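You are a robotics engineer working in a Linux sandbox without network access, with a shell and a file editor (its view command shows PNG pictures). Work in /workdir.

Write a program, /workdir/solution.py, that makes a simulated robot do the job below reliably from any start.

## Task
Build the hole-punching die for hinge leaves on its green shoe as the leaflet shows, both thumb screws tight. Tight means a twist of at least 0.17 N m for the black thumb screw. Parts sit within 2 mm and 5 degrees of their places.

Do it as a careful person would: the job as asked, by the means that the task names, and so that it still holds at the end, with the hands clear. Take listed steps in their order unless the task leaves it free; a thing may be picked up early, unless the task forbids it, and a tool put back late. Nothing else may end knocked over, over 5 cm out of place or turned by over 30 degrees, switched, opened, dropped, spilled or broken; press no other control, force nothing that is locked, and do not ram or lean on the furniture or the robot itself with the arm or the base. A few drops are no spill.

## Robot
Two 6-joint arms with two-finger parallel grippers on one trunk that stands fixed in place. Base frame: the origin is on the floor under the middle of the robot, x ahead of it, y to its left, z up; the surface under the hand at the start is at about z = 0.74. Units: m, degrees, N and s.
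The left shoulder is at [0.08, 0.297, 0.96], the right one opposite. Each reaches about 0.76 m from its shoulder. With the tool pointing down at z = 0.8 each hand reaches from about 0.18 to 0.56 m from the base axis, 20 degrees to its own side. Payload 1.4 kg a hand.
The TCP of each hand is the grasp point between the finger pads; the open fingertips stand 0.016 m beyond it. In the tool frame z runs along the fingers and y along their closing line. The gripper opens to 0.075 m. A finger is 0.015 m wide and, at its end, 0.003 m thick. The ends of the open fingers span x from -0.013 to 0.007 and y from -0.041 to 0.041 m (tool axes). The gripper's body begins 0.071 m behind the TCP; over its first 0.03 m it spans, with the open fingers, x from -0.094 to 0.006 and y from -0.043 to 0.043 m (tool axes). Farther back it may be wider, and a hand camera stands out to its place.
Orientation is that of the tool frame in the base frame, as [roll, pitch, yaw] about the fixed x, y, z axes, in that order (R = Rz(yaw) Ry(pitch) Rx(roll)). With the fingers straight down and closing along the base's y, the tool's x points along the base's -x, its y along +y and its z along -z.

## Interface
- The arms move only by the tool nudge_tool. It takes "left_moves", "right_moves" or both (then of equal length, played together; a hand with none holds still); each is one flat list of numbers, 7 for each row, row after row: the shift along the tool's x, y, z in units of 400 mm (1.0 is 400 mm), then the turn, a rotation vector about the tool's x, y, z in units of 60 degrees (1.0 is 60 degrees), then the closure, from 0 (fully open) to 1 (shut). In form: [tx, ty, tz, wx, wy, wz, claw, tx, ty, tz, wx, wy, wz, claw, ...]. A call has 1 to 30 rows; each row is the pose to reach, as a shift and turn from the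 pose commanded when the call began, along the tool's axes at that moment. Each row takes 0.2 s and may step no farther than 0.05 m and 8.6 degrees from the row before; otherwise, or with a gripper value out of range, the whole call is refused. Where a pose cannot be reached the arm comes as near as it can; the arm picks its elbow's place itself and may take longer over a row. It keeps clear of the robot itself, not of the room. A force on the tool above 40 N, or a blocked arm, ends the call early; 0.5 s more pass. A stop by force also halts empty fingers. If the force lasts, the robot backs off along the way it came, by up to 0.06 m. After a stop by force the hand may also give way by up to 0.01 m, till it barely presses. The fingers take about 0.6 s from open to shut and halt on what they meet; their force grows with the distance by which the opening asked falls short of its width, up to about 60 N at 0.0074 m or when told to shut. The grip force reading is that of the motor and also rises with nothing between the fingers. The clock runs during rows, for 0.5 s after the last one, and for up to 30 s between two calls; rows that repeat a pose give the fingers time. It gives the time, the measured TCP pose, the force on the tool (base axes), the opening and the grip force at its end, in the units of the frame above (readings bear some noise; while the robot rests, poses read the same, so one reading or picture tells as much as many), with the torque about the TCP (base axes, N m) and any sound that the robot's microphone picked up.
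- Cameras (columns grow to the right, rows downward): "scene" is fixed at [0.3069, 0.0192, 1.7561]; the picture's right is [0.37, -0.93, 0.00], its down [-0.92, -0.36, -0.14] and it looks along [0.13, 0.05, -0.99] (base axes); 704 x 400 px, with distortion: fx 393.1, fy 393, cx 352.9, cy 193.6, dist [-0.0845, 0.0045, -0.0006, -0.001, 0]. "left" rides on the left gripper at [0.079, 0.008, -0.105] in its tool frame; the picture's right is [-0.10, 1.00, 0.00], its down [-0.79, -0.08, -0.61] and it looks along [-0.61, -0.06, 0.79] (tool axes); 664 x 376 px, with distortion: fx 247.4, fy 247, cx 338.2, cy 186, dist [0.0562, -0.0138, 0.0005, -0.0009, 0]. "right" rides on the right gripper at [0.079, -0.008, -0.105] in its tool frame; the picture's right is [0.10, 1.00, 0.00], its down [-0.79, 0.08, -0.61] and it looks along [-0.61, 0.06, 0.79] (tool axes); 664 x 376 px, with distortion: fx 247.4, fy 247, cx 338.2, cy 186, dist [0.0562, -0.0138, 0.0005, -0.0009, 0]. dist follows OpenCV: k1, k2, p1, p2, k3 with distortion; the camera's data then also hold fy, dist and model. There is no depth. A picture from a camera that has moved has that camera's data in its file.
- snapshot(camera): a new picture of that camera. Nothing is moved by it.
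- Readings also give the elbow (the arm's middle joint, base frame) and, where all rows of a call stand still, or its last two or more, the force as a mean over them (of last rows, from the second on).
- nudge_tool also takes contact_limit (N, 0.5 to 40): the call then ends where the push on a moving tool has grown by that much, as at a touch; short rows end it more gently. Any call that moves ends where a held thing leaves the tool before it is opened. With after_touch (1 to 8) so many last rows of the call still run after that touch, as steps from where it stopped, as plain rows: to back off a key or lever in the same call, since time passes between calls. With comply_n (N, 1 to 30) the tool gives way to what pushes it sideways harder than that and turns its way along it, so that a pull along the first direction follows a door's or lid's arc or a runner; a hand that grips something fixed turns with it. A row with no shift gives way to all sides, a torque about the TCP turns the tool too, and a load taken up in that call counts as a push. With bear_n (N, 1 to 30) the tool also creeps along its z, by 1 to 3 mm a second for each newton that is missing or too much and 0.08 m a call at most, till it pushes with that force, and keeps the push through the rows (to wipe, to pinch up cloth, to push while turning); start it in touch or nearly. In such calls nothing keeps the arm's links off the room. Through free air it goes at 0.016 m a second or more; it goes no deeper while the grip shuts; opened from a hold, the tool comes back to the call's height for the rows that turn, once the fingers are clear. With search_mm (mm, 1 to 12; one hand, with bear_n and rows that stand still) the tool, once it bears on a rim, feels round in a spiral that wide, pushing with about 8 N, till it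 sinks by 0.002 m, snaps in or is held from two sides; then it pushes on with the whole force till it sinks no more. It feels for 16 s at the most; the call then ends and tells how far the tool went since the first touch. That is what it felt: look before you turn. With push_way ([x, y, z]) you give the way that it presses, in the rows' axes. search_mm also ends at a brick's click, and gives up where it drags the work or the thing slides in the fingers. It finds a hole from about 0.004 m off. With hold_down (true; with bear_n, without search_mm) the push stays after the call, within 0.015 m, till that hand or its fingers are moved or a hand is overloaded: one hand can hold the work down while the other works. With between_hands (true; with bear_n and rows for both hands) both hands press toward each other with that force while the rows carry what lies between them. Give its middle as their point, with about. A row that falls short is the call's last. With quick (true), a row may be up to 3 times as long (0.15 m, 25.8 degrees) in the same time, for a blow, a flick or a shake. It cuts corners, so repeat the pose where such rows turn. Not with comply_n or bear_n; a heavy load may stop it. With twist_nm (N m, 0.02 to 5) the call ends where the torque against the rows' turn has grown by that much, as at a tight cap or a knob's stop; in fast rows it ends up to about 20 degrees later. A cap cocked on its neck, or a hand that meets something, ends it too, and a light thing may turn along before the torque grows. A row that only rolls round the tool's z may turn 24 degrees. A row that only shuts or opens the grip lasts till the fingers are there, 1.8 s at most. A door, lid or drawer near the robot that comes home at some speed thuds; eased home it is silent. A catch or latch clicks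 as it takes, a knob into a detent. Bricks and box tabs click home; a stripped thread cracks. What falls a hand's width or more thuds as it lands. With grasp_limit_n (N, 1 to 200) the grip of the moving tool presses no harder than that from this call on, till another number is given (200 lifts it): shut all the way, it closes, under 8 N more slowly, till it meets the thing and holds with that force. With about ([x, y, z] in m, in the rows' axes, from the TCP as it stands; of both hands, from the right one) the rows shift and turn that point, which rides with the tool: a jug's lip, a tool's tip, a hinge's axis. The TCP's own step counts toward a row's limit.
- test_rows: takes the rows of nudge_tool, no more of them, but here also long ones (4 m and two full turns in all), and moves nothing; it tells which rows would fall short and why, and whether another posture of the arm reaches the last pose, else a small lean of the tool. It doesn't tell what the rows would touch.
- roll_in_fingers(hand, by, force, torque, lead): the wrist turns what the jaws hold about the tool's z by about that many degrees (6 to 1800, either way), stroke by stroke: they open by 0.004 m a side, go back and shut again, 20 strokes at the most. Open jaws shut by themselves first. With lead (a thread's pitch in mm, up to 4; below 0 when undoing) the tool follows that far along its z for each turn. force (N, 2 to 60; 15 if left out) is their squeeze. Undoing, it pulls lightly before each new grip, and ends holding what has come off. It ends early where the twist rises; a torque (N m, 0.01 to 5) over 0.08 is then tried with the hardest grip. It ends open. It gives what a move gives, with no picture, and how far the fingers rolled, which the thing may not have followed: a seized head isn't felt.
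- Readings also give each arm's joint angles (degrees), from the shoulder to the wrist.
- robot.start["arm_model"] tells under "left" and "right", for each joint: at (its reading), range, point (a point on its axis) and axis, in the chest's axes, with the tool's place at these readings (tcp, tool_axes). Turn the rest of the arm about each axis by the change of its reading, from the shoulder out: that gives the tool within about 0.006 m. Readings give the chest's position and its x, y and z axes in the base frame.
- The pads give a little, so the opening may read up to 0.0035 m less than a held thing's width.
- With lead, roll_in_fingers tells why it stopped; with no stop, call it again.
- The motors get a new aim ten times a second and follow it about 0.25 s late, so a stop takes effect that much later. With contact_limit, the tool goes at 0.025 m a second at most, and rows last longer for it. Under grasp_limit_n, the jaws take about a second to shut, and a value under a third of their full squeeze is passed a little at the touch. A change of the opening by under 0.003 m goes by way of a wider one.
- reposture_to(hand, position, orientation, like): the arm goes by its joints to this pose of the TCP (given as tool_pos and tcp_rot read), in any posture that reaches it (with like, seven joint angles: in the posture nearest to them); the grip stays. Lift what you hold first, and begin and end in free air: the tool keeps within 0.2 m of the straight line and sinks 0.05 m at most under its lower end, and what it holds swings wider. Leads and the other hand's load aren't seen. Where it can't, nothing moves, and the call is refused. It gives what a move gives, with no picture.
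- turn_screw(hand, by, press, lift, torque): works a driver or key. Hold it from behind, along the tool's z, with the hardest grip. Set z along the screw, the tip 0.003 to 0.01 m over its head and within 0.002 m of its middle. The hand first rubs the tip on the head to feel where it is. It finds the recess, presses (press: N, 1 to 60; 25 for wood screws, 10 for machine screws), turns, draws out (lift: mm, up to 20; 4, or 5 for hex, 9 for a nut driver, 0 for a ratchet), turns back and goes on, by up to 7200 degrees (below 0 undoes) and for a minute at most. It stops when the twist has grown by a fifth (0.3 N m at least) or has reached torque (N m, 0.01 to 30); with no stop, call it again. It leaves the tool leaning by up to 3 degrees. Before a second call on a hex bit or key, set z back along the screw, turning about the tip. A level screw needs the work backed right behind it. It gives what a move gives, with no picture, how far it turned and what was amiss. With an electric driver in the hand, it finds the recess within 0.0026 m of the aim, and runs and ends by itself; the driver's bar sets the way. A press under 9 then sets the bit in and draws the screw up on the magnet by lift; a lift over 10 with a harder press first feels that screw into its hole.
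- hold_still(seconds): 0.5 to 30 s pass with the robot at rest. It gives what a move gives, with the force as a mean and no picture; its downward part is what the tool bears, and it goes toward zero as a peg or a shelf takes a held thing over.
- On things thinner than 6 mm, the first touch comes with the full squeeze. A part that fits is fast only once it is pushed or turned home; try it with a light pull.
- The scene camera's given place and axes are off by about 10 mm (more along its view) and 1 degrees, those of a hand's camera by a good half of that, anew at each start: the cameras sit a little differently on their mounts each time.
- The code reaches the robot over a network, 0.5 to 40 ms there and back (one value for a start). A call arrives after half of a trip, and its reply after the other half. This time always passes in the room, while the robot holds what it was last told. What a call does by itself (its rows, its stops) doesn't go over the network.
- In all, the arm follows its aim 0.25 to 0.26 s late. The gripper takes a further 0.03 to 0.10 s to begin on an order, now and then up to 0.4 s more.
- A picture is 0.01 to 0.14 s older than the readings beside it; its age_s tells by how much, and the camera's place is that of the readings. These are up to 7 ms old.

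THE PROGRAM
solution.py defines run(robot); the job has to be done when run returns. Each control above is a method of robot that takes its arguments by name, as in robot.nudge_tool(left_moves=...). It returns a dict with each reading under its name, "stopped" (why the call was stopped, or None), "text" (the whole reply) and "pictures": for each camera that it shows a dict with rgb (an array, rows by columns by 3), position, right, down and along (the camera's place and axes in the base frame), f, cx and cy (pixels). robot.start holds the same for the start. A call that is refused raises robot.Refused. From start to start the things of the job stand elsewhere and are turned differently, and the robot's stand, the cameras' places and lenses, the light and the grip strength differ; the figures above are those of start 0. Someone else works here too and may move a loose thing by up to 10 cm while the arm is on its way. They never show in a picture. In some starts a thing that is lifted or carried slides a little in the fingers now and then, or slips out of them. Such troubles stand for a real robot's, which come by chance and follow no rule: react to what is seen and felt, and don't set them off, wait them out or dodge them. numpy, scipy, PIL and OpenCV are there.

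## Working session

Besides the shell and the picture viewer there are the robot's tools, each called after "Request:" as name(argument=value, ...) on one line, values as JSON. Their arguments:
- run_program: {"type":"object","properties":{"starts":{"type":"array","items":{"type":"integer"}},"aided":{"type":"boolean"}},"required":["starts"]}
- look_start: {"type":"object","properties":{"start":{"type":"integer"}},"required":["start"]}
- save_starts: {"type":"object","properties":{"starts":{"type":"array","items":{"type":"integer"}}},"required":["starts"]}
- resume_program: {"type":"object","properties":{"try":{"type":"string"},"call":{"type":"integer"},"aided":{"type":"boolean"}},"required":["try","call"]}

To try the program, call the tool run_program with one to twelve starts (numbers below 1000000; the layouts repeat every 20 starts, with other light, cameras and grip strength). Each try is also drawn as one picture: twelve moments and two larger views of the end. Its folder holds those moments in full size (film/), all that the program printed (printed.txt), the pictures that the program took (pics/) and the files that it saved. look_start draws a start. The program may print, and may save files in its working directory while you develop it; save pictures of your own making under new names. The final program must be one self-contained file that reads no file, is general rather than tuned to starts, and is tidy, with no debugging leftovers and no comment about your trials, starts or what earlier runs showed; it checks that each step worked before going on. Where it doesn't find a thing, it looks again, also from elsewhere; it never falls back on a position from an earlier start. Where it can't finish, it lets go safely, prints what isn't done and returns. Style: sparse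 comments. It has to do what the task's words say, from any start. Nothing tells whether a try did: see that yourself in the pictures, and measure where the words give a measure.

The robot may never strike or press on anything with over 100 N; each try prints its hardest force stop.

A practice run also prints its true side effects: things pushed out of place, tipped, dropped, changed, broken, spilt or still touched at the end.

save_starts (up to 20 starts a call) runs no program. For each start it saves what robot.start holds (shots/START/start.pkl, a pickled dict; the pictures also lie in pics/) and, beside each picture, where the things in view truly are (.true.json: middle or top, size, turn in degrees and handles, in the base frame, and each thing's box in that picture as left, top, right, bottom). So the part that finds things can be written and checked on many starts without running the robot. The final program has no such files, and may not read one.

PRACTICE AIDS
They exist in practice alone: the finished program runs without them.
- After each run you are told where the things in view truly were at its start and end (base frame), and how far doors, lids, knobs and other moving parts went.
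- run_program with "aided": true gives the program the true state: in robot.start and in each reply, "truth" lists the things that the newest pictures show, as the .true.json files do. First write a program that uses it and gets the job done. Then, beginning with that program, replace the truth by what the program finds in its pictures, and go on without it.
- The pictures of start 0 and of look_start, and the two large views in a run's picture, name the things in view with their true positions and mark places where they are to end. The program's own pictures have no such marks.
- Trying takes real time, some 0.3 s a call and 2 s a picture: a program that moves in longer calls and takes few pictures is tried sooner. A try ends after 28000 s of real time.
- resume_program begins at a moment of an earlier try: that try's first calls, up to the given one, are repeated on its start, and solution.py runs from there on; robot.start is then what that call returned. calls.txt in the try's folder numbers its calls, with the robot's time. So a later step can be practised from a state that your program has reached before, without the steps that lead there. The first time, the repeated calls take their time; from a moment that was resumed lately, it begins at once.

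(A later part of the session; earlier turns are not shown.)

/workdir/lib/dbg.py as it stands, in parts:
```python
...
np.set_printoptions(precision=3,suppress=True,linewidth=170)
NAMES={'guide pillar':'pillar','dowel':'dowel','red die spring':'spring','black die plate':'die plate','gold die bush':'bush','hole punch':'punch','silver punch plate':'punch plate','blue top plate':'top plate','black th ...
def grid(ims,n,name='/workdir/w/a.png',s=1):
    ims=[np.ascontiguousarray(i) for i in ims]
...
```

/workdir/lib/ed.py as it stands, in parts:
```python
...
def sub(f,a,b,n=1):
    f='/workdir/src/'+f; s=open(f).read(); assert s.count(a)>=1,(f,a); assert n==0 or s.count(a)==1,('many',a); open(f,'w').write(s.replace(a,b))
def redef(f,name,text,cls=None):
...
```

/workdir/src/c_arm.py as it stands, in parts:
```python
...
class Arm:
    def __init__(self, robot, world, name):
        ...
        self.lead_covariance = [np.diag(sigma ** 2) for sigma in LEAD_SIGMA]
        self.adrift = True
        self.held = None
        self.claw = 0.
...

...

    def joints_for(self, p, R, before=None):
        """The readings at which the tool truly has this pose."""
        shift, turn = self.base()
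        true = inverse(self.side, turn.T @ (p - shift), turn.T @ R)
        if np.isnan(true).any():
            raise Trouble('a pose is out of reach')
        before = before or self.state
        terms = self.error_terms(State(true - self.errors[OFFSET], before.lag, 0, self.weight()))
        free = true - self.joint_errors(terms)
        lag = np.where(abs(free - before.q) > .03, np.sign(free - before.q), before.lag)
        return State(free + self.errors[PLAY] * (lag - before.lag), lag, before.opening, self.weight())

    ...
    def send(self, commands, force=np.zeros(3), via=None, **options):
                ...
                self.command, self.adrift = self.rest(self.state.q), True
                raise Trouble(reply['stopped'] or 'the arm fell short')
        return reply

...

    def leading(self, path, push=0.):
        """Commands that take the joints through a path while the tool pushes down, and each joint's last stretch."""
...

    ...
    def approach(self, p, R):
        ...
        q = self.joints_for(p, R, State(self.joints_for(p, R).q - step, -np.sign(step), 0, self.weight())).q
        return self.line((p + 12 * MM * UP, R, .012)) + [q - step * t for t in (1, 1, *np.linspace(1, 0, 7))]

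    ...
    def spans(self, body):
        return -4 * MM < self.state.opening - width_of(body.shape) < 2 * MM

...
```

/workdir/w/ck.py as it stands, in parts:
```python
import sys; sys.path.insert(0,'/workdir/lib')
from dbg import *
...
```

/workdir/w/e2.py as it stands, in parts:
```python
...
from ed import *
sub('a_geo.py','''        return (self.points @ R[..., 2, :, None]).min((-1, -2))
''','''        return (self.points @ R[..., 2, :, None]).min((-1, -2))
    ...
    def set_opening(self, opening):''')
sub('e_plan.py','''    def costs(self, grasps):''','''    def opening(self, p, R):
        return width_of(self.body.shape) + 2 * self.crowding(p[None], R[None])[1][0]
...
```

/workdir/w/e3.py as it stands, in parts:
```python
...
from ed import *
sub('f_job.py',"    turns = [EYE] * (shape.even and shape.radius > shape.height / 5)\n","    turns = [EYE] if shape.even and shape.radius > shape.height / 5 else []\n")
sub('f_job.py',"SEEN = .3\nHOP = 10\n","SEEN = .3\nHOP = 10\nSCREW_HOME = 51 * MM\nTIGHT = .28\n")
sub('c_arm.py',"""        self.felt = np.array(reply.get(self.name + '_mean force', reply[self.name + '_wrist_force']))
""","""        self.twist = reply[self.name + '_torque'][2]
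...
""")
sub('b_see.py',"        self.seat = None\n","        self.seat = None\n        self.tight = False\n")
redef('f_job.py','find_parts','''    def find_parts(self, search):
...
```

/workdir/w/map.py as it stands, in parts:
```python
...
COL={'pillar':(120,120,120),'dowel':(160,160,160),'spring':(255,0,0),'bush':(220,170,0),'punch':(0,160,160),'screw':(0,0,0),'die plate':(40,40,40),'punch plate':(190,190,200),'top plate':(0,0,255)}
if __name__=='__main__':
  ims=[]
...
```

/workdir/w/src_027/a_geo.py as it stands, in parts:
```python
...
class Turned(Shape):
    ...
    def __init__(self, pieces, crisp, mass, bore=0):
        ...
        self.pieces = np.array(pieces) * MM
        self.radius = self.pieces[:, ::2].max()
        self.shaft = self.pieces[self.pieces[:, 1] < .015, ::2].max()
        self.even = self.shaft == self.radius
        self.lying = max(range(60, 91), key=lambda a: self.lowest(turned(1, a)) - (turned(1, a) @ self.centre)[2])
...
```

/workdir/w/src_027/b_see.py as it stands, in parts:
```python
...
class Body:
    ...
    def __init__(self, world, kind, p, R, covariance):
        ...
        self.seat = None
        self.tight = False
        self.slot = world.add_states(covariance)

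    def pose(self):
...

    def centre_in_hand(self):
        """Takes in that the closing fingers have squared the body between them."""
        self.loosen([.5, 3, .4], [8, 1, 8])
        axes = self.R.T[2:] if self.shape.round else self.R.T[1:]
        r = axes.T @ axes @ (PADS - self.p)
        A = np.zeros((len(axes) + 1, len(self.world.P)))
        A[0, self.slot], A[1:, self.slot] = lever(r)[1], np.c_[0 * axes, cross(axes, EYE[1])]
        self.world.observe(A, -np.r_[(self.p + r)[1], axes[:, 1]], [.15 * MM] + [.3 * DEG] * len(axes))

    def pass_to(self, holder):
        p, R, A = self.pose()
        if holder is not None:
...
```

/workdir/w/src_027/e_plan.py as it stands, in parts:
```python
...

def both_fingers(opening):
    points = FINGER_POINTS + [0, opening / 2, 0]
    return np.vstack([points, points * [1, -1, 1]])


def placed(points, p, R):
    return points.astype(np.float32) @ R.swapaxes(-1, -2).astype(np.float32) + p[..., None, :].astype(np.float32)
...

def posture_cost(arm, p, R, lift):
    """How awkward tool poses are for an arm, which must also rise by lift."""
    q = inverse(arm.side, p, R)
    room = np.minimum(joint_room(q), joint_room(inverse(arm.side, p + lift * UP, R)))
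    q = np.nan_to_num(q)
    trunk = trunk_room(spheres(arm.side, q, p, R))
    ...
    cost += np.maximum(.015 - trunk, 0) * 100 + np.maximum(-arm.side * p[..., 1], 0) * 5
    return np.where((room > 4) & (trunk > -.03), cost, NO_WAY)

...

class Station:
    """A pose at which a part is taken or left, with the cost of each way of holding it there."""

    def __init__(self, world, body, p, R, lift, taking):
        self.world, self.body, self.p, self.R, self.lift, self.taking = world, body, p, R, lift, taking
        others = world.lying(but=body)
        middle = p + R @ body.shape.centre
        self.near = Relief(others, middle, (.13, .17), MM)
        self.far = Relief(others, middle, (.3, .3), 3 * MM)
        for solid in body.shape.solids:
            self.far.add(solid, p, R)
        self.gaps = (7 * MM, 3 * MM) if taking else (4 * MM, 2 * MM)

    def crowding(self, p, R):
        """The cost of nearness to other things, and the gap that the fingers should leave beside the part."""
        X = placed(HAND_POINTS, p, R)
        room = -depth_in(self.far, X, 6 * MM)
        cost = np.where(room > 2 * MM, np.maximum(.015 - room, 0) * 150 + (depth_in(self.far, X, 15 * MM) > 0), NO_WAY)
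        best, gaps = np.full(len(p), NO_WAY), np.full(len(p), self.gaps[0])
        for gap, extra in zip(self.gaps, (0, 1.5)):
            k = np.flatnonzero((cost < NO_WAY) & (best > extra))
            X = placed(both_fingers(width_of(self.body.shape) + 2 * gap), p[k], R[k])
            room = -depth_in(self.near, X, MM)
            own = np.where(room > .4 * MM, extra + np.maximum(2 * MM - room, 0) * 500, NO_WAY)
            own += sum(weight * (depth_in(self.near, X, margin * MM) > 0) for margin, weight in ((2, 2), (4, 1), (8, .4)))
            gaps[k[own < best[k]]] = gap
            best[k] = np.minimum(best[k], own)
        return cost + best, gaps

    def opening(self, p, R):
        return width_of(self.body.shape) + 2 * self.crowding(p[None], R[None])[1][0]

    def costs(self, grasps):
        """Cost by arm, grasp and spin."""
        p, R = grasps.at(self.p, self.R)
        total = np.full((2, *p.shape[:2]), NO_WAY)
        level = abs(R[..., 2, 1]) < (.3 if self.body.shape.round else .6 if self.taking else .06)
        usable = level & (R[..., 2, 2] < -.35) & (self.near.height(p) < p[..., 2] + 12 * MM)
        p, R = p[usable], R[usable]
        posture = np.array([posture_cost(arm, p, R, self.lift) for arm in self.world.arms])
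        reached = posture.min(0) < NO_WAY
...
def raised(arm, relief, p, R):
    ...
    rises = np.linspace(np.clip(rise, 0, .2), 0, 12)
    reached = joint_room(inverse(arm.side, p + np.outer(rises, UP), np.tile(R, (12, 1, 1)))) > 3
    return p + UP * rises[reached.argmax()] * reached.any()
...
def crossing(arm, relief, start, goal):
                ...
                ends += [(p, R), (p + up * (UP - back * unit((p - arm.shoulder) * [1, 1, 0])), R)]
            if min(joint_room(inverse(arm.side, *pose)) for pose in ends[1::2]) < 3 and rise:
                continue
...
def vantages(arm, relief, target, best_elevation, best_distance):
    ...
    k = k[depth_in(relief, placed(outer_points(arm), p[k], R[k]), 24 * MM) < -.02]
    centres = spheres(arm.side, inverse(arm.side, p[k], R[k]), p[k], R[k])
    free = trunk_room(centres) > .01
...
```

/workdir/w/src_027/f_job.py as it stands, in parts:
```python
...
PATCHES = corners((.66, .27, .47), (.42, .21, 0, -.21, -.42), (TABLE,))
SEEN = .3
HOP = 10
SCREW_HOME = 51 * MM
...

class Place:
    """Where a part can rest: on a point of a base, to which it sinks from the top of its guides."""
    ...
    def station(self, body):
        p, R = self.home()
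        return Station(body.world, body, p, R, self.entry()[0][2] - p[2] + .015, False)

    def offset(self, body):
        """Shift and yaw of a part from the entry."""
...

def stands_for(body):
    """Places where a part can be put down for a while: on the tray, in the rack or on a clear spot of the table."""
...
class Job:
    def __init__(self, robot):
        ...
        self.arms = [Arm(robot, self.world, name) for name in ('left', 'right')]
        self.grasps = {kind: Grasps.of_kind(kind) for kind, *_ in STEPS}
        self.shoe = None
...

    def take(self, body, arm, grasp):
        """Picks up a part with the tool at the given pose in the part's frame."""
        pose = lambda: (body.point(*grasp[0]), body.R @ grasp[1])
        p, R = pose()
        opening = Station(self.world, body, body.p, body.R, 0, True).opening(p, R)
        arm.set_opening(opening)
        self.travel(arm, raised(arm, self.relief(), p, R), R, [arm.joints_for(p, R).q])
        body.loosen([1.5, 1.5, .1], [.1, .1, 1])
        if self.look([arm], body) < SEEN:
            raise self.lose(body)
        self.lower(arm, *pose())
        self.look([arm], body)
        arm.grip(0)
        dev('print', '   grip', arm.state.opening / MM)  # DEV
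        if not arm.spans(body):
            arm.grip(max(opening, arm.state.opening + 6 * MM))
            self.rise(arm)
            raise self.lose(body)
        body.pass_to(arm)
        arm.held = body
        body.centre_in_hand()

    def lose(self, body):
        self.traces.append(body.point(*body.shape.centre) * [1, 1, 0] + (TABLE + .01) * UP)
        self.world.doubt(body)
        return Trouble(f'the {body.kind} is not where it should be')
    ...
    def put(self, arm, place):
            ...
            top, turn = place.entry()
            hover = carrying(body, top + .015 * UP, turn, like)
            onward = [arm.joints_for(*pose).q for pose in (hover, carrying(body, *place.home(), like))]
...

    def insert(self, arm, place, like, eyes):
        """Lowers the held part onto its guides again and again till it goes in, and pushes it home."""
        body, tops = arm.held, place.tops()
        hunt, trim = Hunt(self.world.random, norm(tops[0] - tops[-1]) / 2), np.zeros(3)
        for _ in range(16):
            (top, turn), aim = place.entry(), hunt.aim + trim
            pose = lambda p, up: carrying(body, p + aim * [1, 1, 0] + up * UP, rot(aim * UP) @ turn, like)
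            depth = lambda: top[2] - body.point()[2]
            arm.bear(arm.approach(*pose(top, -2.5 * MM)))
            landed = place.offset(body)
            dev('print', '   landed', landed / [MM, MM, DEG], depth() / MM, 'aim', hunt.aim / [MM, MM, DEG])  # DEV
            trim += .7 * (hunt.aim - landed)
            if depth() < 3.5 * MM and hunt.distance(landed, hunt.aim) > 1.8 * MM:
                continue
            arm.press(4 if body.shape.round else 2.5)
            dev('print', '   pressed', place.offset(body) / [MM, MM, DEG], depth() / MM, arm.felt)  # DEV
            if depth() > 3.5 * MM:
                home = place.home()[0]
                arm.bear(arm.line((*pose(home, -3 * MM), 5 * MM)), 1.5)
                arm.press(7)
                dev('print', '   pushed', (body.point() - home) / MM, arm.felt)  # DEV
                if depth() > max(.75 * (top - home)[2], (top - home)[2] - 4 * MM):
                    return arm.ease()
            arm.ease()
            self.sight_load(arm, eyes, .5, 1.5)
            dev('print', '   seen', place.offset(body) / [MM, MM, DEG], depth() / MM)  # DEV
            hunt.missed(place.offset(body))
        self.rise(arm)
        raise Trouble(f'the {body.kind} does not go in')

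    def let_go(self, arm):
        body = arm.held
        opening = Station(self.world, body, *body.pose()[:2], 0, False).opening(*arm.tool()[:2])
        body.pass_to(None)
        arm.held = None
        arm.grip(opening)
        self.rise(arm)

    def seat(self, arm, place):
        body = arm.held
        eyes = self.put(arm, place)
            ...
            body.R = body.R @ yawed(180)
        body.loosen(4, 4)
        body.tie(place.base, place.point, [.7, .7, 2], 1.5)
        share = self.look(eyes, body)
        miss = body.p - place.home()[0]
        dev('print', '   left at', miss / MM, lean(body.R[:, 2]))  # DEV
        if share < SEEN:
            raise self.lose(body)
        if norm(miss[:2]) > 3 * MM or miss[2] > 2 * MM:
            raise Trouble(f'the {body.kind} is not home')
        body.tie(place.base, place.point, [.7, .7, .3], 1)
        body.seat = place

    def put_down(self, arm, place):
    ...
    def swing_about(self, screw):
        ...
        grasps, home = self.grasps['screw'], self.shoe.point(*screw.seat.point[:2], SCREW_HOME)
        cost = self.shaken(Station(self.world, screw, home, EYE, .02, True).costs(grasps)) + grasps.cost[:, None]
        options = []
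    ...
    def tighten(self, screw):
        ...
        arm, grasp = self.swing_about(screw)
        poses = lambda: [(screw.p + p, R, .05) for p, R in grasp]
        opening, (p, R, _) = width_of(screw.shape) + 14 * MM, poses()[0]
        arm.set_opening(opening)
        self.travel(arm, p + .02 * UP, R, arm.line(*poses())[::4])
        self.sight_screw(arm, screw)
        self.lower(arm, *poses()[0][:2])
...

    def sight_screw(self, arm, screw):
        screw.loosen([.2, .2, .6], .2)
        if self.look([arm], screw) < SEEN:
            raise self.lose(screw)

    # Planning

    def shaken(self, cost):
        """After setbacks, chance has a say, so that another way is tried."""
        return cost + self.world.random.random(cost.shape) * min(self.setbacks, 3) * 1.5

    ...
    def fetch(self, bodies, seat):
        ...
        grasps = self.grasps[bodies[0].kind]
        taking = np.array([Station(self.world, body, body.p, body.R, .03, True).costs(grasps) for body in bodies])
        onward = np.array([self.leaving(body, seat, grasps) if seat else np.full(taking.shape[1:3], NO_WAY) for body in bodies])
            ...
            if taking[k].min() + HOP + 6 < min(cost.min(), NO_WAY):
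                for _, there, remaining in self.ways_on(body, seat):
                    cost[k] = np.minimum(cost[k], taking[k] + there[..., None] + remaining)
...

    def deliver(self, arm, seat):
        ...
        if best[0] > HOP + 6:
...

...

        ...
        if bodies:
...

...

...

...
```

```bash
cd /workdir; python - <<'E'
import sys; sys.path.insert(0,'/workdir/lib')
from ed import *
f='c_arm.py'
sub(f,"        return self.line((p + 12 * MM * UP, R, .012)) + [q - step * t for t in (1, 1, *np.linspace(1, 0, 7))]",
"""        descent = [np.clip(q - step * t, JOINT_LOW, JOINT_HIGH) for t in (1, 1, *np.linspace(1, 0, 7))]
        return self.line((p + 12 * MM * UP, R, .012)) + descent""")
sub(f,"""    def joints_for(self, p, R, before=None):
        \"\"\"The readings at which the tool truly has this pose.\"\"\"
        shift, turn = self.base()
        true = inverse(self.side, turn.T @ (p - shift), turn.T @ R)
        if np.isnan(true).any():
            raise Trouble('a pose is out of reach')
        before = before or self.state
        terms = self.error_terms(State(true - self.errors[OFFSET], before.lag, 0, self.weight()))
        free = true - self.joint_errors(terms)
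""","""    def angles(self, p, R):
        \"\"\"Roughly the readings for a pose or for a stack of poses; nan where it is out of reach.\"\"\"
        shift, turn = self.base()
        return inverse(self.side, (p - shift) @ turn, turn.T @ R) - self.errors[OFFSET]

    def joints_for(self, p, R, before=None):
        \"\"\"The readings at which the tool truly has this pose.\"\"\"
        rough, before = self.angles(p, R), before or self.state
        if np.isnan(rough).any():
            raise Trouble('a pose is out of reach')
        free = rough + self.errors[OFFSET] - self.joint_errors(self.error_terms(State(rough, before.lag, 0, self.weight())))
""")
sub(f,"        return -4 * MM < self.state.opening - width_of(body.shape) < 2 * MM","        return -4 * MM < self.state.opening - body.shape.width < (2 if body.shape.round else 18) * MM")
sub(f,"        self.adrift = True\n        self.held","        self.trim = np.zeros(3)\n        self.adrift = True\n        self.held")
f='a_geo.py'
sub(f,"        self.radius = self.pieces[:, ::2].max()\n","        self.radius = self.pieces[:, ::2].max()\n        self.width = 2 * self.radius\n")
f='e_plan.py'
redef(f,'width_of','')
redef(f,'both_fingers','''
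def both_fingers(opening):
    """Points on the fingers at one opening, or at each of several."""
    points = FINGER_POINTS + np.multiply.outer(opening, EYE[1] / 2)[..., None, :]
    return np.concatenate([points, points * [1, -1, 1]], -2)
''')
sub(f,"""def posture_cost(arm, p, R, lift):
    \"\"\"How awkward tool poses are for an arm, which must also rise by lift.\"\"\"
    q = inverse(arm.side, p, R)
    room = np.minimum(joint_room(q), joint_room(inverse(arm.side, p + lift * UP, R)))
""","""def posture_cost(arm, p, R, lift, least_room=4):
    \"\"\"How awkward tool poses are for an arm, which must also rise by lift.\"\"\"
    q = arm.angles(p, R)
    room = np.minimum(joint_room(q), joint_room(arm.angles(p + lift * UP, R)))
""")
sub(f,"(room > 4) & (trunk","(room > least_room) & (trunk")
sub(f,"joint_room(inverse(arm.side, p + np.outer(rises, UP), np.tile(R, (12, 1, 1)))) > 3","joint_room(arm.angles(p + np.outer(rises, UP), np.tile(R, (12, 1, 1)))) > 2")
sub(f,"min(joint_room(inverse(arm.side, *pose)) for pose in ends[1::2]) < 3","min(joint_room(arm.angles(*pose)) for pose in ends[1::2]) < 2")
sub(f,"spheres(arm.side, inverse(arm.side, p[k], R[k]), p[k], R[k])","spheres(arm.side, arm.angles(p[k], R[k]), p[k], R[k])")
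redef(f,'Grasps','''
def pad_cover(points, p, R):
    """For each tool pose, how many of the points lie between the pads."""
    x, _, z = np.moveaxis((points - p[:, None]).astype(np.float32) @ R.astype(np.float32) / MM, -1, 0)
    inset = np.minimum(np.minimum(6 - x, 16 - z), (x + 7 + .87 * (16 - z)) * .75)
    return (np.clip(inset / 2 + .5, 0, 1) * (z > -12)).sum(1)


class Grasps:
    """Ways to hold a part: tool poses in its frame, each of which may be spun about its z."""

    def __init__(self, p, R, cost, spins, given=False):
        self.p, self.R, self.cost, self.spins, self.given = p, R, cost, yawed(spins), given

    @classmethod
    def of_round(cls, shape):
        tilt, depth, tip = (a.ravel() for a in np.meshgrid(np.arange(-135, 136, 7.5), (-6, -4, -2, 0, 2, 5, 8, 12), range(3)))
        R = tool_axes(0, tilt)
        p = np.outer(shape.height - depth * MM, UP) - apply(R, np.array([(-1, 0, 8), (-4.5, 0, 13.5), (3.5, 0, 13.5)])[tip] * MM)
        widest = shape.pieces[(shape.pieces[:, ::2] == shape.radius).all(1)][0]
        contact = pad_cover(np.outer(np.arange(widest[1], widest[3], .5 * MM), UP), p, R) / 2
        good = contact > 4.2
        return cls(p[good], R[good], (12 / contact[good]) ** 2, np.arange(0, 360, 10))

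    @classmethod
    def of_plate(cls, shape):
        """Across the width; askew or rolled ones serve to fetch a plate from the edge of the reach."""
        tilt, rise, roll, askew = (a.ravel() for a in np.meshgrid(np.arange(-45, 53, 7.5), (-1, 2, 4, 6), (-12, -6, 0, 6, 12),
                                                                  (-28, -14, 0, 14, 28)))
        R = turned(1, roll) @ tool_axes(90 + askew, tilt)
        p = (np.outer(rise, UP) - apply(R, np.c_[6.5 * np.sign(tilt) - .5, 0 * tilt, 0 * tilt + 16])) * MM
        contact = np.min([pad_cover(corners((x,), np.arange(-50, 50, 2) * MM, np.arange(1, shape.height / MM, 2) * MM), p, R)
                          for x in (-shape.width / 2, shape.width / 2)], 0) / 4
        good, along = contact > 3, np.array([-45, -30, -18, -8, 0, 8, 18, 30, 45])
        cost = (12 / contact[good]) ** 2 + abs(roll[good]) / 2 + abs(askew[good]) / 3
        p = p[good] + np.outer(along, EYE[1])[:, None] * MM
        return cls(np.vstack(p), np.tile(R[good], (len(along), 1, 1)), np.hstack(cost + (along[:, None] / 9) ** 2), [0, 180])

    @classmethod
    def in_hand(cls, body):
        return cls((-body.p @ body.R)[None], body.R.T[None], np.zeros(1), np.arange(0, 360, 5 if body.shape.round else 180), True)

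    def at(self, p, R):
        """Tool poses for every grasp and spin."""
        turn = (R @ self.spins)[None]
        return p + apply(turn, self.p[:, None]), turn @ self.R[:, None]
''')
redef(f,'Station','''
class Station:
    """A pose at which a part is taken or left, with the cost of each way of holding it there."""

    def __init__(self, body, p, R, lift, taking, guided=False):
        self.world, self.shape, self.p, self.R = body.world, body.shape, p, R
        self.lift, self.taking, self.guided = lift, taking, guided
        others = self.world.lying(but=body)
        middle = p + R @ body.shape.centre
        self.near = Relief(others, middle, (.13, .17), MM)
        self.far = Relief(others, middle, (.3, .3), 3 * MM)
        for solid in body.shape.solids:
            self.far.add(solid, p, R)
        self.gaps = (7 * MM, 3 * MM) if taking else (4 * MM, 2 * MM)

    def slant(self, R):
        """The angle between the fingers' closing line and the width of a plate."""
        return np.arccos(abs(R[..., 1] @ self.R[:, 0]).clip(.5, 1)) * (not self.shape.round)

    def crowding(self, p, R):
        """The cost of nearness to other things, and the opening that the fingers should have."""
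        X = placed(HAND_POINTS, p, R)
        room = -depth_in(self.far, X, 6 * MM)
        cost = np.where(room > 2 * MM, np.maximum(.015 - room, 0) * 150 + (depth_in(self.far, X, 15 * MM) > 0), NO_WAY)
        width = self.shape.width / np.cos(self.slant(R)) + .022 * np.tan(self.slant(R))
        best, openings = np.full(len(p), NO_WAY), width + 2 * self.gaps[0]
        for gap, extra in zip(self.gaps, (0, 1.5)):
            k = np.flatnonzero((cost < NO_WAY) & (best > extra))
            X = placed(both_fingers(width[k] + 2 * gap), p[k], R[k])
            room = -depth_in(self.near, X, MM)
            own = np.where(room > .4 * MM, extra + np.maximum(2 * MM - room, 0) * 500, NO_WAY)
            own += sum(weight * (depth_in(self.near, X, margin * MM) > 0) for margin, weight in ((2, 2), (4, 1), (8, .4)))
            openings[k] = np.where(own < best[k], width[k] + 2 * gap, openings[k])
            best[k] = np.minimum(best[k], own)
        return cost + best, openings

    def opening(self, p, R):
        return self.crowding(p[None], R[None])[1][0]

    def costs(self, grasps, wanted=True):
        """Cost by arm, grasp and spin. More is put up with for a grasp that is already made."""
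        p, R = grasps.at(self.p + UP * (3 * MM if grasps.given else 0 if self.taking else MM), self.R)
        total = np.full((2, *p.shape[:2]), NO_WAY)
        fit = abs(R[..., 2, 1]) < .3 if self.shape.round else self.slant(R) < (5 if self.guided else 90) * DEG
        usable = fit & np.reshape(wanted, (-1, 1)) & (R[..., 2, 2] < -.35) & (self.near.height(p) < p[..., 2] + 12 * MM)
        p, R = p[usable], R[usable]
        posture = np.array([posture_cost(arm, p, R, self.lift, 1 if grasps.given else 4) for arm in self.world.arms])
        reached = posture.min(0) < NO_WAY
        posture[:, reached] += self.crowding(p[reached], R[reached])[0] + (R[reached, 2, 1] / .15) ** 2 * self.shape.round
        total[:, usable] = np.minimum(posture, NO_WAY)
        return total
''')
f='b_see.py'
redef(f,'centre_in_hand','''
    def centre_in_hand(self):
        """Takes in that the closing fingers have centred the body, and squared it unless it lay far askew."""
        self.loosen([.5, 3, .4], [8, 1, 8])
        axes = self.R.T[2:] if self.shape.round else self.R.T[1:]
        r = axes.T @ axes @ (PADS - self.p)
        A = np.zeros((len(axes) + 1, len(self.world.P)))
        A[0, self.slot], A[1:, self.slot] = lever(r)[1], np.c_[0 * axes, cross(axes, EYE[1])]
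        wedged = max(norm(axes[:, 1]) - 4 * DEG, 0) * (not self.shape.round)
        self.world.observe(A, -np.r_[(self.p + r)[1], axes[:, 1]], [.15 * MM + .005 * wedged] + [.3 * DEG + .6 * wedged] * len(axes))
''','Body')
sub(f,"        self.tight = False\n","        self.tight = False\n        self.misses = 0\n")
E
cat w/o1.txt
```

```text
start1 r[-19 282] t[ -10 -270] l[ 206 -132] (screw) traces 0
start12 r[-20 282] t[ -10 -270] l[166 -45] (screw) traces 0
start17 r[-19 281] t[ -10 -270] l[197 -84] ~top plate[-5. -0.  4.]2 (screw) -pillar[0.535, 0.43] -dowel[0.535, 0.32] -punch[0.634, 0.251] -punch[0.738, 0.294] -punch[0.632, 0.363] traces 5
start7 r[-19 282] t[ -10 -270] l[201  77] (screw) ~punch[ 1. -3.  0.]9 traces 0
start20 r[-19 282] t[ -10 -270] l[222  43] (screw) traces 0
start22 r[-19 282] t[ -10 -270] l[201 114] (screw) traces 0
start23 r[-20 282] t[ -10 -270] l[215 -54] traces 0
start25 r[-20 282] t[ -10 -270] l[193  15] (screw) traces 0
```

```bash
cd /workdir; python - <<'E'
import sys; sys.path.insert(0,'/workdir/lib')
from ed import *
f='f_job.py'
sub(f,"return Station(body.world, body, p, R, self.entry()[0][2] - p[2] + .015, False)","return Station(body, p, R, self.entry()[0][2] - p[2] + hover_of(body), False, bool(self.guides))")
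sub(f,"class Place:","""def hover_of(body):
    return .02 if body.shape.round else .028


class Place:""")
redef(f,'stands_for','''
def table_stands(body, turns):
    """Clear spots of the table, well within reach, for a part that is turned in each of these ways."""
    shape, shoe = body.shape, body.world.all('shoe')[0]
    relief = Relief(body.world.lying(but=body))
    spots = corners(np.arange(.26, .6, .02), np.arange(-.36, .37, .02), (TABLE,))
    spine = np.outer(np.linspace(-.5, .5, 9), EYE[1]) * (0 if shape.round else shape.length)
    margin = .025 + (shape.reach if shape.round else shape.width / 2)
    places = []
    for R in turns:
        free = spots[relief.height(spots[:, None] + spine @ R.T, margin).max(1) < TABLE + MM]
        for k in sorted({norm(free[:, :2] - liked, axis=1).argmin() for liked in LIKED_SPOTS if len(free)}):
            places.append(Place(shoe, (free[k] + shape.resting(R) - shoe.p) @ shoe.R, R))
    return places


def stands_for(body):
    """Places where a part can be put down for a while: on the tray, in the rack or on the table."""
    world, shape = body.world, body.shape
    relief = Relief(world.lying(but=body))
    rack, tray = (world.all(kind)[0] for kind in ('rack', 'tray'))
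    if shape.round:
        places = [Place(rack, hole, guides=[rack]) for hole in holes_for(shape)]
        turns = [EYE] if shape.even and shape.radius > shape.height / 5 else []
        if lean(body.pose()[1][:, 2]) > 30 or body.holder:
            turns += list(yawed(np.arange(0, 180 if shape.even else 360, 45)) @ turned(1, shape.lying))
    else:
        places, turns = [Place(tray, (x * MM, 0, 0)) for x in range(-80, 81, 20)], yawed([0, 45, 90, 135])
    free = [s for s in places if relief.height(placed(shape.lines[:, :3], *s.home()), .012).max() < s.base.p[2] + 3 * MM]
    return free + table_stands(body, turns)
''')
sub(f,"SEEN = .3\n","LIKED_SPOTS = [(.36, 0), (.4, .18), (.4, -.18), (.3, .32), (.3, -.32)]\nSEEN = .3\n")
sub(f,"self.grasps = {kind: Grasps.of_kind(kind) for kind, *_ in STEPS}","self.grasps = {kind: (Grasps.of_round if SHAPES[kind].round else Grasps.of_plate)(SHAPES[kind]) for kind, *_ in STEPS}")
redef(f,'take','''
    def take(self, body, arm, grasp):
        """Picks up a part with the tool at the given pose in the part's frame."""
        pose = lambda: (body.point(*grasp[0]), body.R @ grasp[1])
        p, R = pose()
        opening = Station(body, body.p, body.R, 0, True).opening(p, R)
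        arm.set_opening(opening)
        self.travel(arm, raised(arm, self.relief(), p, R), R, [arm.joints_for(p, R).q])
        body.loosen([1.5, 1.5, .1], [.1, .1, 1])
        if self.look([arm], body) < SEEN:
            raise self.lose(body)
        self.lower(arm, *pose())
        self.look([arm], body)
        arm.grip(0, GRIP if body.shape.round else 60)
        dev('print', '   grip', arm.state.opening / MM)  # DEV
        if not arm.spans(body):
            arm.grip(max(opening, arm.state.opening + 6 * MM))
            self.rise(arm)
            raise self.lose(body)
        body.pass_to(arm)
        arm.held, body.misses = body, 0
        body.centre_in_hand()
        self.rise(arm)
        self.sight_load(arm, [arm], 1, 3)
''','Job')
sub(f,"hover = carrying(body, top + .015 * UP, turn, like)","hover = carrying(body, top + hover_of(body) * UP, turn, like)")
redef(f,'insert','''
    def insert(self, arm, place, like, eyes):
        """Lowers the held part onto its guides again and again till it goes in, and pushes it home."""
        body, tops = arm.held, place.tops()
        hunt, strays = Hunt(self.world.random, norm(tops[0] - tops[-1]) / 2), 0
        for _ in range(16):
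            (top, turn), aim = place.entry(), hunt.aim + arm.trim * [1, 1, not body.shape.round]
            pose = lambda p, up: carrying(body, p + aim * [1, 1, 0] + up * UP, rot(aim * UP) @ turn, like)
            depth = lambda: top[2] - body.point()[2]
            arm.bear(arm.approach(*pose(top, -2.5 * MM)))
            landed, blocked = place.offset(body), depth() < -3 * MM
            dev('print', '   landed', landed / [MM, MM, DEG], depth() / MM, 'aim', hunt.aim / [MM, MM, DEG], 'trim', arm.trim / [MM, MM, DEG])  # DEV
            if not blocked:
                arm.learn_trim(hunt.aim - landed)
            if blocked or hunt.distance(landed, hunt.aim) > 4 * MM:
                strays += 1
                if strays > 3:
                    break
            elif hunt.distance(landed, hunt.aim) > 1.8 * MM and depth() < 3.5 * MM:
                continue
            else:
                arm.press(4 if body.shape.round else 2.5)
                dev('print', '   pressed', place.offset(body) / [MM, MM, DEG], depth() / MM, arm.felt)  # DEV
                if depth() > 3.5 * MM:
                    home = place.home()[0]
                    arm.bear(arm.line((*pose(home, -3 * MM), 5 * MM)), 1.5)
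                    arm.press(7)
                    dev('print', '   pushed', (body.point() - home) / MM, arm.felt)  # DEV
                    if depth() > max(.75 * (top - home)[2], (top - home)[2] - 4 * MM):
                        return arm.ease()
            arm.ease()
            self.stir()
            self.sight_load(arm, eyes, .5, 1.5)
            dev('print', '   seen', place.offset(body) / [MM, MM, DEG], depth() / MM)  # DEV
            hunt.missed(place.offset(body))
        self.rise(arm)
        raise Trouble(f'the {body.kind} does not go in')

    def stir(self, scale=1):
        """Allows for the play of the parts that are in, which grows with their height."""
        for body in self.world.bodies:
            if body.seat:
                play = scale * (.15 + 10 * max(body.seat.point[2], 0))
                turn = scale * np.array([.4, .4, 0] if body.shape.round else [.1, .1, .3])
                body.loosen([play, play, .1], turn)
                body.tie(self.shoe, body.seat.point, [4 * play, 4 * play, 9], 2 * scale)
''','Job')
sub(f,"Station(self.world, body, *body.pose()[:2], 0, False)","Station(body, *body.pose()[:2], 0, False)")
sub(f,"""        body.loosen(4, 4)
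        body.tie(place.base, place.point, [.7, .7, 2], 1.5)
""","""        self.stir()
        body.loosen(4, 4)
        body.tie(place.base, place.point, [1.2, 1.2, 2], 1.5)
""")
sub(f,"""        if norm(miss[:2]) > 3 * MM or miss[2] > 2 * MM:
            raise Trouble(f'the {body.kind} is not home')
        body.tie(place.base, place.point, [.7, .7, .3], 1)
        body.seat = place
""","""        if not place.admit(body):
            raise Trouble(f'the {body.kind} is not home')

    def has_dropped_in(self, kind, place):
        \"\"\"Looks whether a part that was lost near its place sits in it after all.\"\"\"
        home = place.home()
        if kind not in self.missing() or not any(norm((trace - home[0])[:2]) < .04 for trace in self.traces):
            return False
        views = self.peer(home[0] + SHAPES[kind].height * UP, 3)
        self.stir()
        self.refit(views)
        body = self.world.add(kind, *place.home(), [1.5, 1.5, 2.5], 1.5)
        self.refit(views)
        dev('print', 'DROPPED IN?', body, [view.shares.get(body, 0) for view in views])  # DEV
        dev('views', views, None)  # DEV
        if sum(view.shares.get(body, 0) > .45 for view in views) < 2 or not place.admit(body):
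            self.world.bodies.remove(body)
        return body.seat is not None
""")
sub(f,"""    def offset(self, body):""","""    def admit(self, body):
        \"\"\"Counts a part as seated if it is seen to be home.\"\"\"
        miss = body.p - self.home()[0]
        if norm(miss[:2]) < 3 * MM + .02 * self.point[2] and miss[2] < 2 * MM:
            body.tie(self.base, self.point, [1.2, 1.2, .3 + max(-miss[2] / MM - 2, 0)], 1)
            body.seat = self
        return body.seat is self

    def offset(self, body):""")
sub(f,"""        miss = body.p - place.home()[0]
        dev('print', '   left at', miss / MM, lean(body.R[:, 2]))  # DEV""","""        dev('print', '   left at', (body.p - place.home()[0]) / MM, lean(body.R[:, 2]))  # DEV""")
sub(f,"Station(self.world, screw, home, EYE, .02, True)","Station(screw, home, EYE, .02, True)")
sub(f,"poses = lambda: [(screw.p + p, R, .05) for p, R in grasp]","poses = lambda: [(np.r_[screw.seat.home()[0][:2], screw.p[2]] + p, R, .05) for p, R in grasp]")
sub(f,"width_of(screw.shape) + 14 * MM","screw.shape.width + 14 * MM")
redef(f,'sight_screw','''
    def sight_screw(self, arm, screw):
        for scale in (1, 3):
            self.stir(scale)
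            screw.loosen([0, 0, .6 * scale], 0)
            if self.look([arm], screw) > SEEN:
                return
        self.rise(arm)
        raise self.lose(screw)
''','Job')
redef(f,'leaving','''
    def leaving(self, body, place, grasps, wanted=True):
        """Cost by arm and grasp of leaving a part at a place."""
        return place.station(body).costs(grasps, wanted).min(2) + grasps.cost
''','Job')
redef(f,'ways_on','''
    def ways_on(self, body, seat, wanted=False):
        """Each stand with the cost by arm and grasp of leaving the part there, and of what then remains to do."""
        grasps = self.grasps[body.kind]
        onward = self.leaving(body, seat, grasps) if seat else np.where(grasps.cost < 8, 0, NO_WAY)[None]
        wanted = wanted | (onward.min(0) < min(onward.min() + 12, NO_WAY))
        ways = [(stand, self.leaving(body, stand, grasps, wanted)) for stand in stands_for(body)]
        return [(stand, cost, (cost + onward).min() + HOP) for stand, cost in ways]
''','Job')
sub(f,"Station(self.world, body, body.p, body.R, .03, True)","Station(body, body.p, body.R, .03, True)")
sub(f,"in self.ways_on(body, seat):\n                    cost[k]","in self.ways_on(body, seat, taking[k].min((0, 2)) < NO_WAY):\n                    cost[k]")
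redef(f,'deliver','''
    def deliver(self, arm, seat):
        """Brings the held part to the seat, or to a stand from which that is easier."""
        body, grasps, a = arm.held, Grasps.in_hand(arm.held), self.arms.index(arm)
        best = self.leaving(body, seat, grasps)[a, 0] + 8 * body.misses if seat else NO_WAY, seat
        if best[0] > HOP + 6:
            for stand, _, remaining in self.ways_on(body, seat):
                if remaining < best[0]:
                    cost = self.shaken(self.leaving(body, stand, grasps))[a, 0] + remaining
                    best = min(best, (cost, stand), key=lambda way: way[0])
        dev('print', ' PUT cost', best[0], best[1] is seat or best[1].home()[0], body)  # DEV
        if best[0] < NO_WAY and body.misses < 5:
            (self.seat if best[1] is seat else self.put_down)(arm, best[1])
        elif body.misses:
            self.drop_off(arm)
        else:
            self.rise(arm)
            self.sight_load(arm, [arm], 3, 8)
            raise Trouble(f'there is no place for the {body.kind} as it is held')

    def drop_off(self, arm):
        """Lowers the held part onto a clear spot of the table, however it hangs in the fingers."""
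        body, points = arm.held, outer_points(arm)
        relief = Relief(self.world.lying())
        spots = corners(np.arange(.26, .5, .02), arm.side * np.arange(0, .37, .02), (TABLE,)).repeat(7, 0)
        R = tool_axes(np.resize(np.arange(-90, 91, 30), len(spots)), 0)
        p = spots - placed(points, 0 * spots, R)[..., 2].min(1, keepdims=True) * UP
        k = (depth_in(relief, placed(points, p, R), .02) * 1000 + posture_cost(arm, p, R, .03)).argmin()
        p, R = p[k] + depth_in(relief, placed(points, p[k], R[k]), 0) * UP, R[k]
        self.travel(arm, p + .025 * UP, R)
        arm.bear(arm.approach(p - 3 * MM * UP, R))
        arm.ease()
        self.let_go(arm)
        self.lose(body)
''','Job')
redef(f,'clear','''
    def clear(self, bodies):
        """Moves aside what hems in these parts or, if there are none, the plate that may cover one."""
        if bodies:
            gap = lambda other: min(solid.distance((b.point(*b.shape.centre) - other.p) @ other.R) for b in bodies for solid in other.shape.solids)
            hindering = sorted([b for b in self.loose() if b not in bodies and gap(b) < .05], key=gap)
        else:
            hindering = [b for b in self.loose() if not b.shape.round and lean(b.R[:, 2]) > 1]
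        for body in hindering if self.setbacks or not bodies else ():
            spot = body.p.copy()
            arm = self.fetch([body], None)
            if arm:
                self.traces.append(spot)
                return self.deliver(arm, None)
        for body in bodies:
            self.review(body)
        raise Trouble('it cannot be reached' if bodies else 'it is not to be seen')

    def review(self, body):
        """Looks at a part anew from nearby."""
        views = self.peer(body.point(*body.shape.centre), 3)
        body.loosen(2, 3)
        self.refit(views)
        dev('views', views, None)  # DEV
        if max(view.shares.get(body, 0) for view in views) > .48:
            self.settle(body)
        else:
            self.lose(body)
''','Job')
sub(f,"""        if self.traces or not self.loose(kind):
""","""        if self.has_dropped_in(kind, seat):
            return self.traces.clear()
        if self.traces or not self.loose(kind):
""")
sub(f,"""                    self.patience -= 1
""","""                    self.patience -= 1
                    for arm in self.arms:
                        if arm.held:
                            arm.held.misses += 1
""")
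s=open('/workdir/src/'+f).read()
i=s.index('    def drop_off(self, arm):\n        """Lowers the held part onto whatever'); j=s.index('def run(robot)')
open('/workdir/src/'+f,'w').write(s[:i].rstrip('\n')+'\n\n\n'+s[j:])
sub('c_arm.py',"    def leading(self","""    def learn_trim(self, miss):
        \"\"\"Takes in by how much (shift and yaw) a landing fell short of its aim.\"\"\"
        most = np.array([2.5 * MM, 2.5 * MM, 1.2 * DEG])
        self.trim = np.clip(self.trim + .4 * np.clip(miss, -most, most), -1.5 * most, 1.5 * most)

    def leading(self""")
E
grep -n "width_of\|of_kind\|self.world, body\|\.only(" src/*.py w/ck.py; cat w/o1.txt
```

```text
w/ck.py:6:    job.grasps={kind: Grasps.of_kind(kind) for kind, *_ in STEPS}
start1 r[-19 282] t[ -10 -270] l[ 206 -132] (screw) traces 0
start12 r[-20 282] t[ -10 -270] l[166 -45] (screw) traces 0
start17 r[-19 281] t[ -10 -270] l[197 -84] ~top plate[-5. -0.  4.]2 (screw) -pillar[0.535, 0.43] -dowel[0.535, 0.32] -punch[0.634, 0.251] -punch[0.738, 0.294] -punch[0.632, 0.363] traces 5
start7 r[-19 282] t[ -10 -270] l[201  77] (screw) ~punch[ 1. -3.  0.]9 traces 0
start20 r[-19 282] t[ -10 -270] l[222  43] (screw) traces 0
start22 r[-19 282] t[ -10 -270] l[201 114] (screw) traces 0
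start23 r[-20 282] t[ -10 -270] l[215 -54] traces 0
start25 r[-20 282] t[ -10 -270] l[193  15] (screw) traces 0
start29 r[-19 282] t[ -10 -270] l[226 -17] (screw) traces 0
start31 r[-19 282] t[ -10 -269] l[220   6] (screw) traces 0
start33 r[-20 282] t[ -10 -270] l[197 -76] ~punch[-2.  1.  0.]-16 (screw) traces 0
start36 r[-19 282] t[ -10 -270] l[201   5] (screw) traces 0
start38 r[-20 282] t[ -10 -270] l[228  -4] ~punch[ 0. -0. -1.]13 (screw) traces 0
start39 r[-19 282] t[ -11 -270] l[215 -58] traces 0
start1 r[-19 282] t[ -10 -270] l[ 206 -132] (screw) traces 0
```

```bash
cd /workdir; sed -i 's/job.grasps={kind: Grasps.of_kind(kind) for kind, \*_ in STEPS}/job.grasps={kind: (Grasps.of_round if SHAPES[kind].round else Grasps.of_plate)(SHAPES[kind]) for kind, *_ in STEPS}/' w/ck.py
cat > w/mock.py <<'E'
# kinematic mock of the robot: checks the planner on all layouts
import sys; sys.path.insert(0,'/workdir/w')
from map import *
import dbg
class Rb:
    start=pickle.load(open('/workdir/shots/0/start.pkl','rb'))
    class Refused(Exception): pass
OUT=[]; T=[0]; VERB=[False]
def mdev(what,*a):
    if what=='print' and VERB[0]: print('%4.0f'%T[0],' '.join(map(fmt,a)))
    if what!='print': return
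    if a[0]=='TAKE': OUT.append('%s%s:%.0f'%(a[1].kind[:2]+'P'*('plate' in a[1].kind),'LR'[a[3]],a[5]))
    if a[0]==' PUT cost': OUT.append('>%.0f'%a[1] if a[2] is True else '>stand(%.2f,%.2f)'%tuple(a[2][:2]))
    if a[0]=='TROUBLE': OUT.append('!'+str(a[1]))
    if a[0]=='SWING': OUT.append('swing%s:%d/%.0f'%('LR'[a[1]],a[3],a[2]))
M.dev=mdev
def send(s,commands,force=np.zeros(3),via=None,**o):
    T[0]+=.2*len(commands)+.5
    if joint_room(np.array(commands)).min()<-2: s.adrift=True; raise Trouble('the arm fell short')
    if o.get('check',True):
        rel=Relief(s.world.lying(),cell=2*MM) if len(commands)>8 else None
        if rel is not None:
            pts=np.vstack([HAND_POINTS]); d=max(depth_in(rel,placed(pts,*s.tool(State(q,np.zeros(6),0,np.zeros(3)))[:2]),0) for q in commands[::2])
            if d>0: OUT.append('HIT%.0f'%(d/MM))
    s.command=commands[-1]; s.state=State(commands[-1],s.lag_at(commands[-1],via),s.state.opening,s.weight()); s.twist=.5*(s.claw>.99)
Arm.send=send; Arm.rest=lambda s,q,way=None:q; Arm.give=lambda s,q,f:0*q; Arm.learn_lead=lambda *a:None; Arm.allows=lambda *a:True; Arm.spans=lambda *a:True
def rep(s,q): send(s,[q]); s.adrift=False
Arm.reposture=rep
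def grip(s,opening,force=0):
    s.set_opening(opening); s.state.opening=opening or .012; T[0]+=1.5
Arm.grip=grip
Job.look=lambda *a:1
rng=np.random.default_rng(0)
def sight_load(s,arm,eyes,shift,turn):
    b=arm.held; arm.state.opening=b.shape.width
    if shift==1:
        b.R=rot(np.zeros(3))@b.R
        if not b.shape.round:
            if abs(b.R[1,0])>np.cos(6*DEG): pass
        r=turned(1,rng.normal()*2); b.p=PADS+r@(b.p-PADS)+rng.normal(size=3)*[MM,0,.7*MM]; b.R=r@b.R
Job.sight_load=sight_load
def insert(s,arm,place,like,eyes):
    arm.bear(arm.approach(*carrying(arm.held,*place.entry(),like))); arm.bear(arm.line((*carrying(arm.held,*place.home(),like),.005))); T[0]+=8
Job.insert=insert
def sight_screw(s,arm,screw): screw.p[2]=s.shoe.p[2]+SCREW_HOME
Job.sight_screw=sight_screw; Job.stir=lambda *a:None; Job.review=lambda *a:None; Job.seek=lambda *a:None; Job.has_dropped_in=lambda *a:False
Body.tie=lambda *a:None
oldput=Job.put
def put(s,arm,place):
    b=arm.held; e=oldput(s,arm,place); p,R=place.home(); b.p=p
    b.R=R if b.shape.round or b.R[:,1]@R[:,1]>0 else R@yawed(180); return e
Job.put=put; Job.settle=lambda *a:None
def make(i,seed=0):
    global rng; rng=np.random.default_rng(seed)
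    job=Job(Rb); w=job.world; L=layout(i); w.random=np.random.default_rng(seed)
    pil=min([t['centre'] for t in L if t['name']=='guide pillar'],key=lambda c:c[1]); sh=np.array([pil[0]-.03,pil[1]-.295,.762])
    fs=[f for f in sorted(glob.glob('/workdir/w/worlds/*.pkl')) if int(f.split('start')[1][:-4])%20==i]
    found=[b for f in fs for b in pickle.load(open(f,'rb'))]
    job.shoe=w.add('shoe',sh,EYE,.01,.01); w.add('rack',sh+[-.0195,.282,0],EYE,.01,.01); w.add('tray',sh+[-.01,-.27,-.004],EYE,.01,.01)
    lf=[b for b in found if b[0]=='leaflet']; w.add(*(lf[0] if lf else ('leaflet',sh+[.215,0,-.022],EYE)),.01,.01)
    for t in L:
        k=NAMES[t['name']]; c=np.array(t['centre']); S=SHAPES[k]
        near=[b for b in found if b[0]==k and norm(b[1]+b[2]@S.centre-c)<.012]
        R=yawed(t['yaw']+90) if 'plate' in k else EYE
        if t['tilt']>2:
            if near: R=rot(unit(swing(UP,near[0][2][:,2]))*t['tilt']*DEG)@R
            else:
                rel=Relief(w.bodies[:3],cell=MM); Rs=[rot(np.r_[np.cos(a),np.sin(a),0]*t['tilt']*DEG)@R for a in np.arange(0,360,5)*DEG]
                R=min(Rs,key=lambda R:depth_in(rel,(S.lines[:,:3]-S.centre)@R.T+c,0))
        w.add(k,c-R@S.centre,R,.5,.5)
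    s0=w.all('screw')[0].p; o=[b for b in found if b[0]=='screw' and norm(b[1]-s0)>.02]
    if o: w.add('screw',o[0][1]*[1,1,0]+UP*(TABLE if abs(o[0][1][2]-TABLE)<.003 else o[0][1][2]),EYE,.5,.5)
    else:
        G=corners(np.arange(.25,.6,.01),np.arange(-.4,.4,.01),(TABLE,)); G=G[Relief(w.bodies).height(G,.04)<TABLE+MM]; w.add('screw',G[rng.integers(len(G))],EYE,.5,.5)
    for a in job.arms:
        a.errors[OFFSET]=rng.normal(size=6)*[1,1,1.3,1.8,1.5,1.5]; a.errors[BASE]=rng.normal(size=6)*.003; a.errors[PLAY]=0
        a.reposture(a.joints_for(*mirrored(a,PARK)).q)
    job.survey=lambda:None
    return job
def one(a):
    i,seed=a; t=time.time(); OUT.clear(); T[0]=0; job=make(i,seed)
    try: job.build(); end='OK'
    except Trouble as e: end='FAIL '+str(e)
    except Exception: end=traceback.format_exc()
    o=' '.join(OUT).replace(' >','>')
    return '%2d %s sim%.0f cpu%.0f %s'%(i,end,T[0],time.time()-t,o)
if __name__=='__main__':
    import multiprocessing
    seed=int(os.environ.get('SEED',0)); A=[(int(x),seed) for x in sys.argv[1:]] or [(i,seed) for i in range(20)]
    if len(A)==1: VERB[0]=bool(os.environ.get('V')); print(one(A[0]))
    else:
        with multiprocessing.Pool(2) as P:
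            for o in P.imap(one,A): print(o,flush=True)
E
cat w/o1.txt | tail -7; python w/mock.py 5
```

```text
start36 r[-19 282] t[ -10 -270] l[201   5] (screw) traces 0
start38 r[-20 282] t[ -10 -270] l[228  -4] ~punch[ 0. -0. -1.]13 (screw) traces 0
start39 r[-19 282] t[ -11 -270] l[215 -58] traces 0
start1 r[-19 282] t[ -10 -270] l[ 206 -132] (screw) traces 0
start13 r[-20 282] t[ -10 -270] l[199 -77] ~punch[-3.  2.  1.]-16 (screw) traces 0
start18 r[-20 282] t[ -10 -270] l[228  -4] (screw) -punch[0.433, 0.124] traces 1
start19 r[-19 275] t[ -11 -270] l[214 -58] ~top plate[-1. -0. -1.]25 +dowel[0.48 0.27 0.78] -dowel[0.485, 0.275] traces 0
 5 OK sim737 cpu77 doL:1>0 doL:2>1 diPR:3>0 buR:2>0 buR:2>0 buR:7>1 piL:1>0 piL:3>1 spL:1>0 spR:2>stand(0.26,-0.02) spR:1>0 puPR:2>0 puL:4>1 puL:4>1 puR:6>0 toPR:2>0 scR:2>0 scL:4>1 swingR:12/7 swingR:12/7
```

```bash
cd /workdir; sleep 45; tail -3 w/o1.txt; time python w/mock.py > w/o2.txt 2>&1; cat w/o2.txt
```

```text
start4 r[-19 282] t[ -10 -270] l[203  78] (screw) -bush[0.706, -0.126] traces 1
start7 r[-19 282] t[ -10 -270] l[201  77] (screw) traces 0
start0 r[-19 282] t[ -10 -270] l[221  43] (screw) traces 0
Still running in the background as job /tmp/bash_jobs.1000/15895af2e784 (pid 6339).
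```

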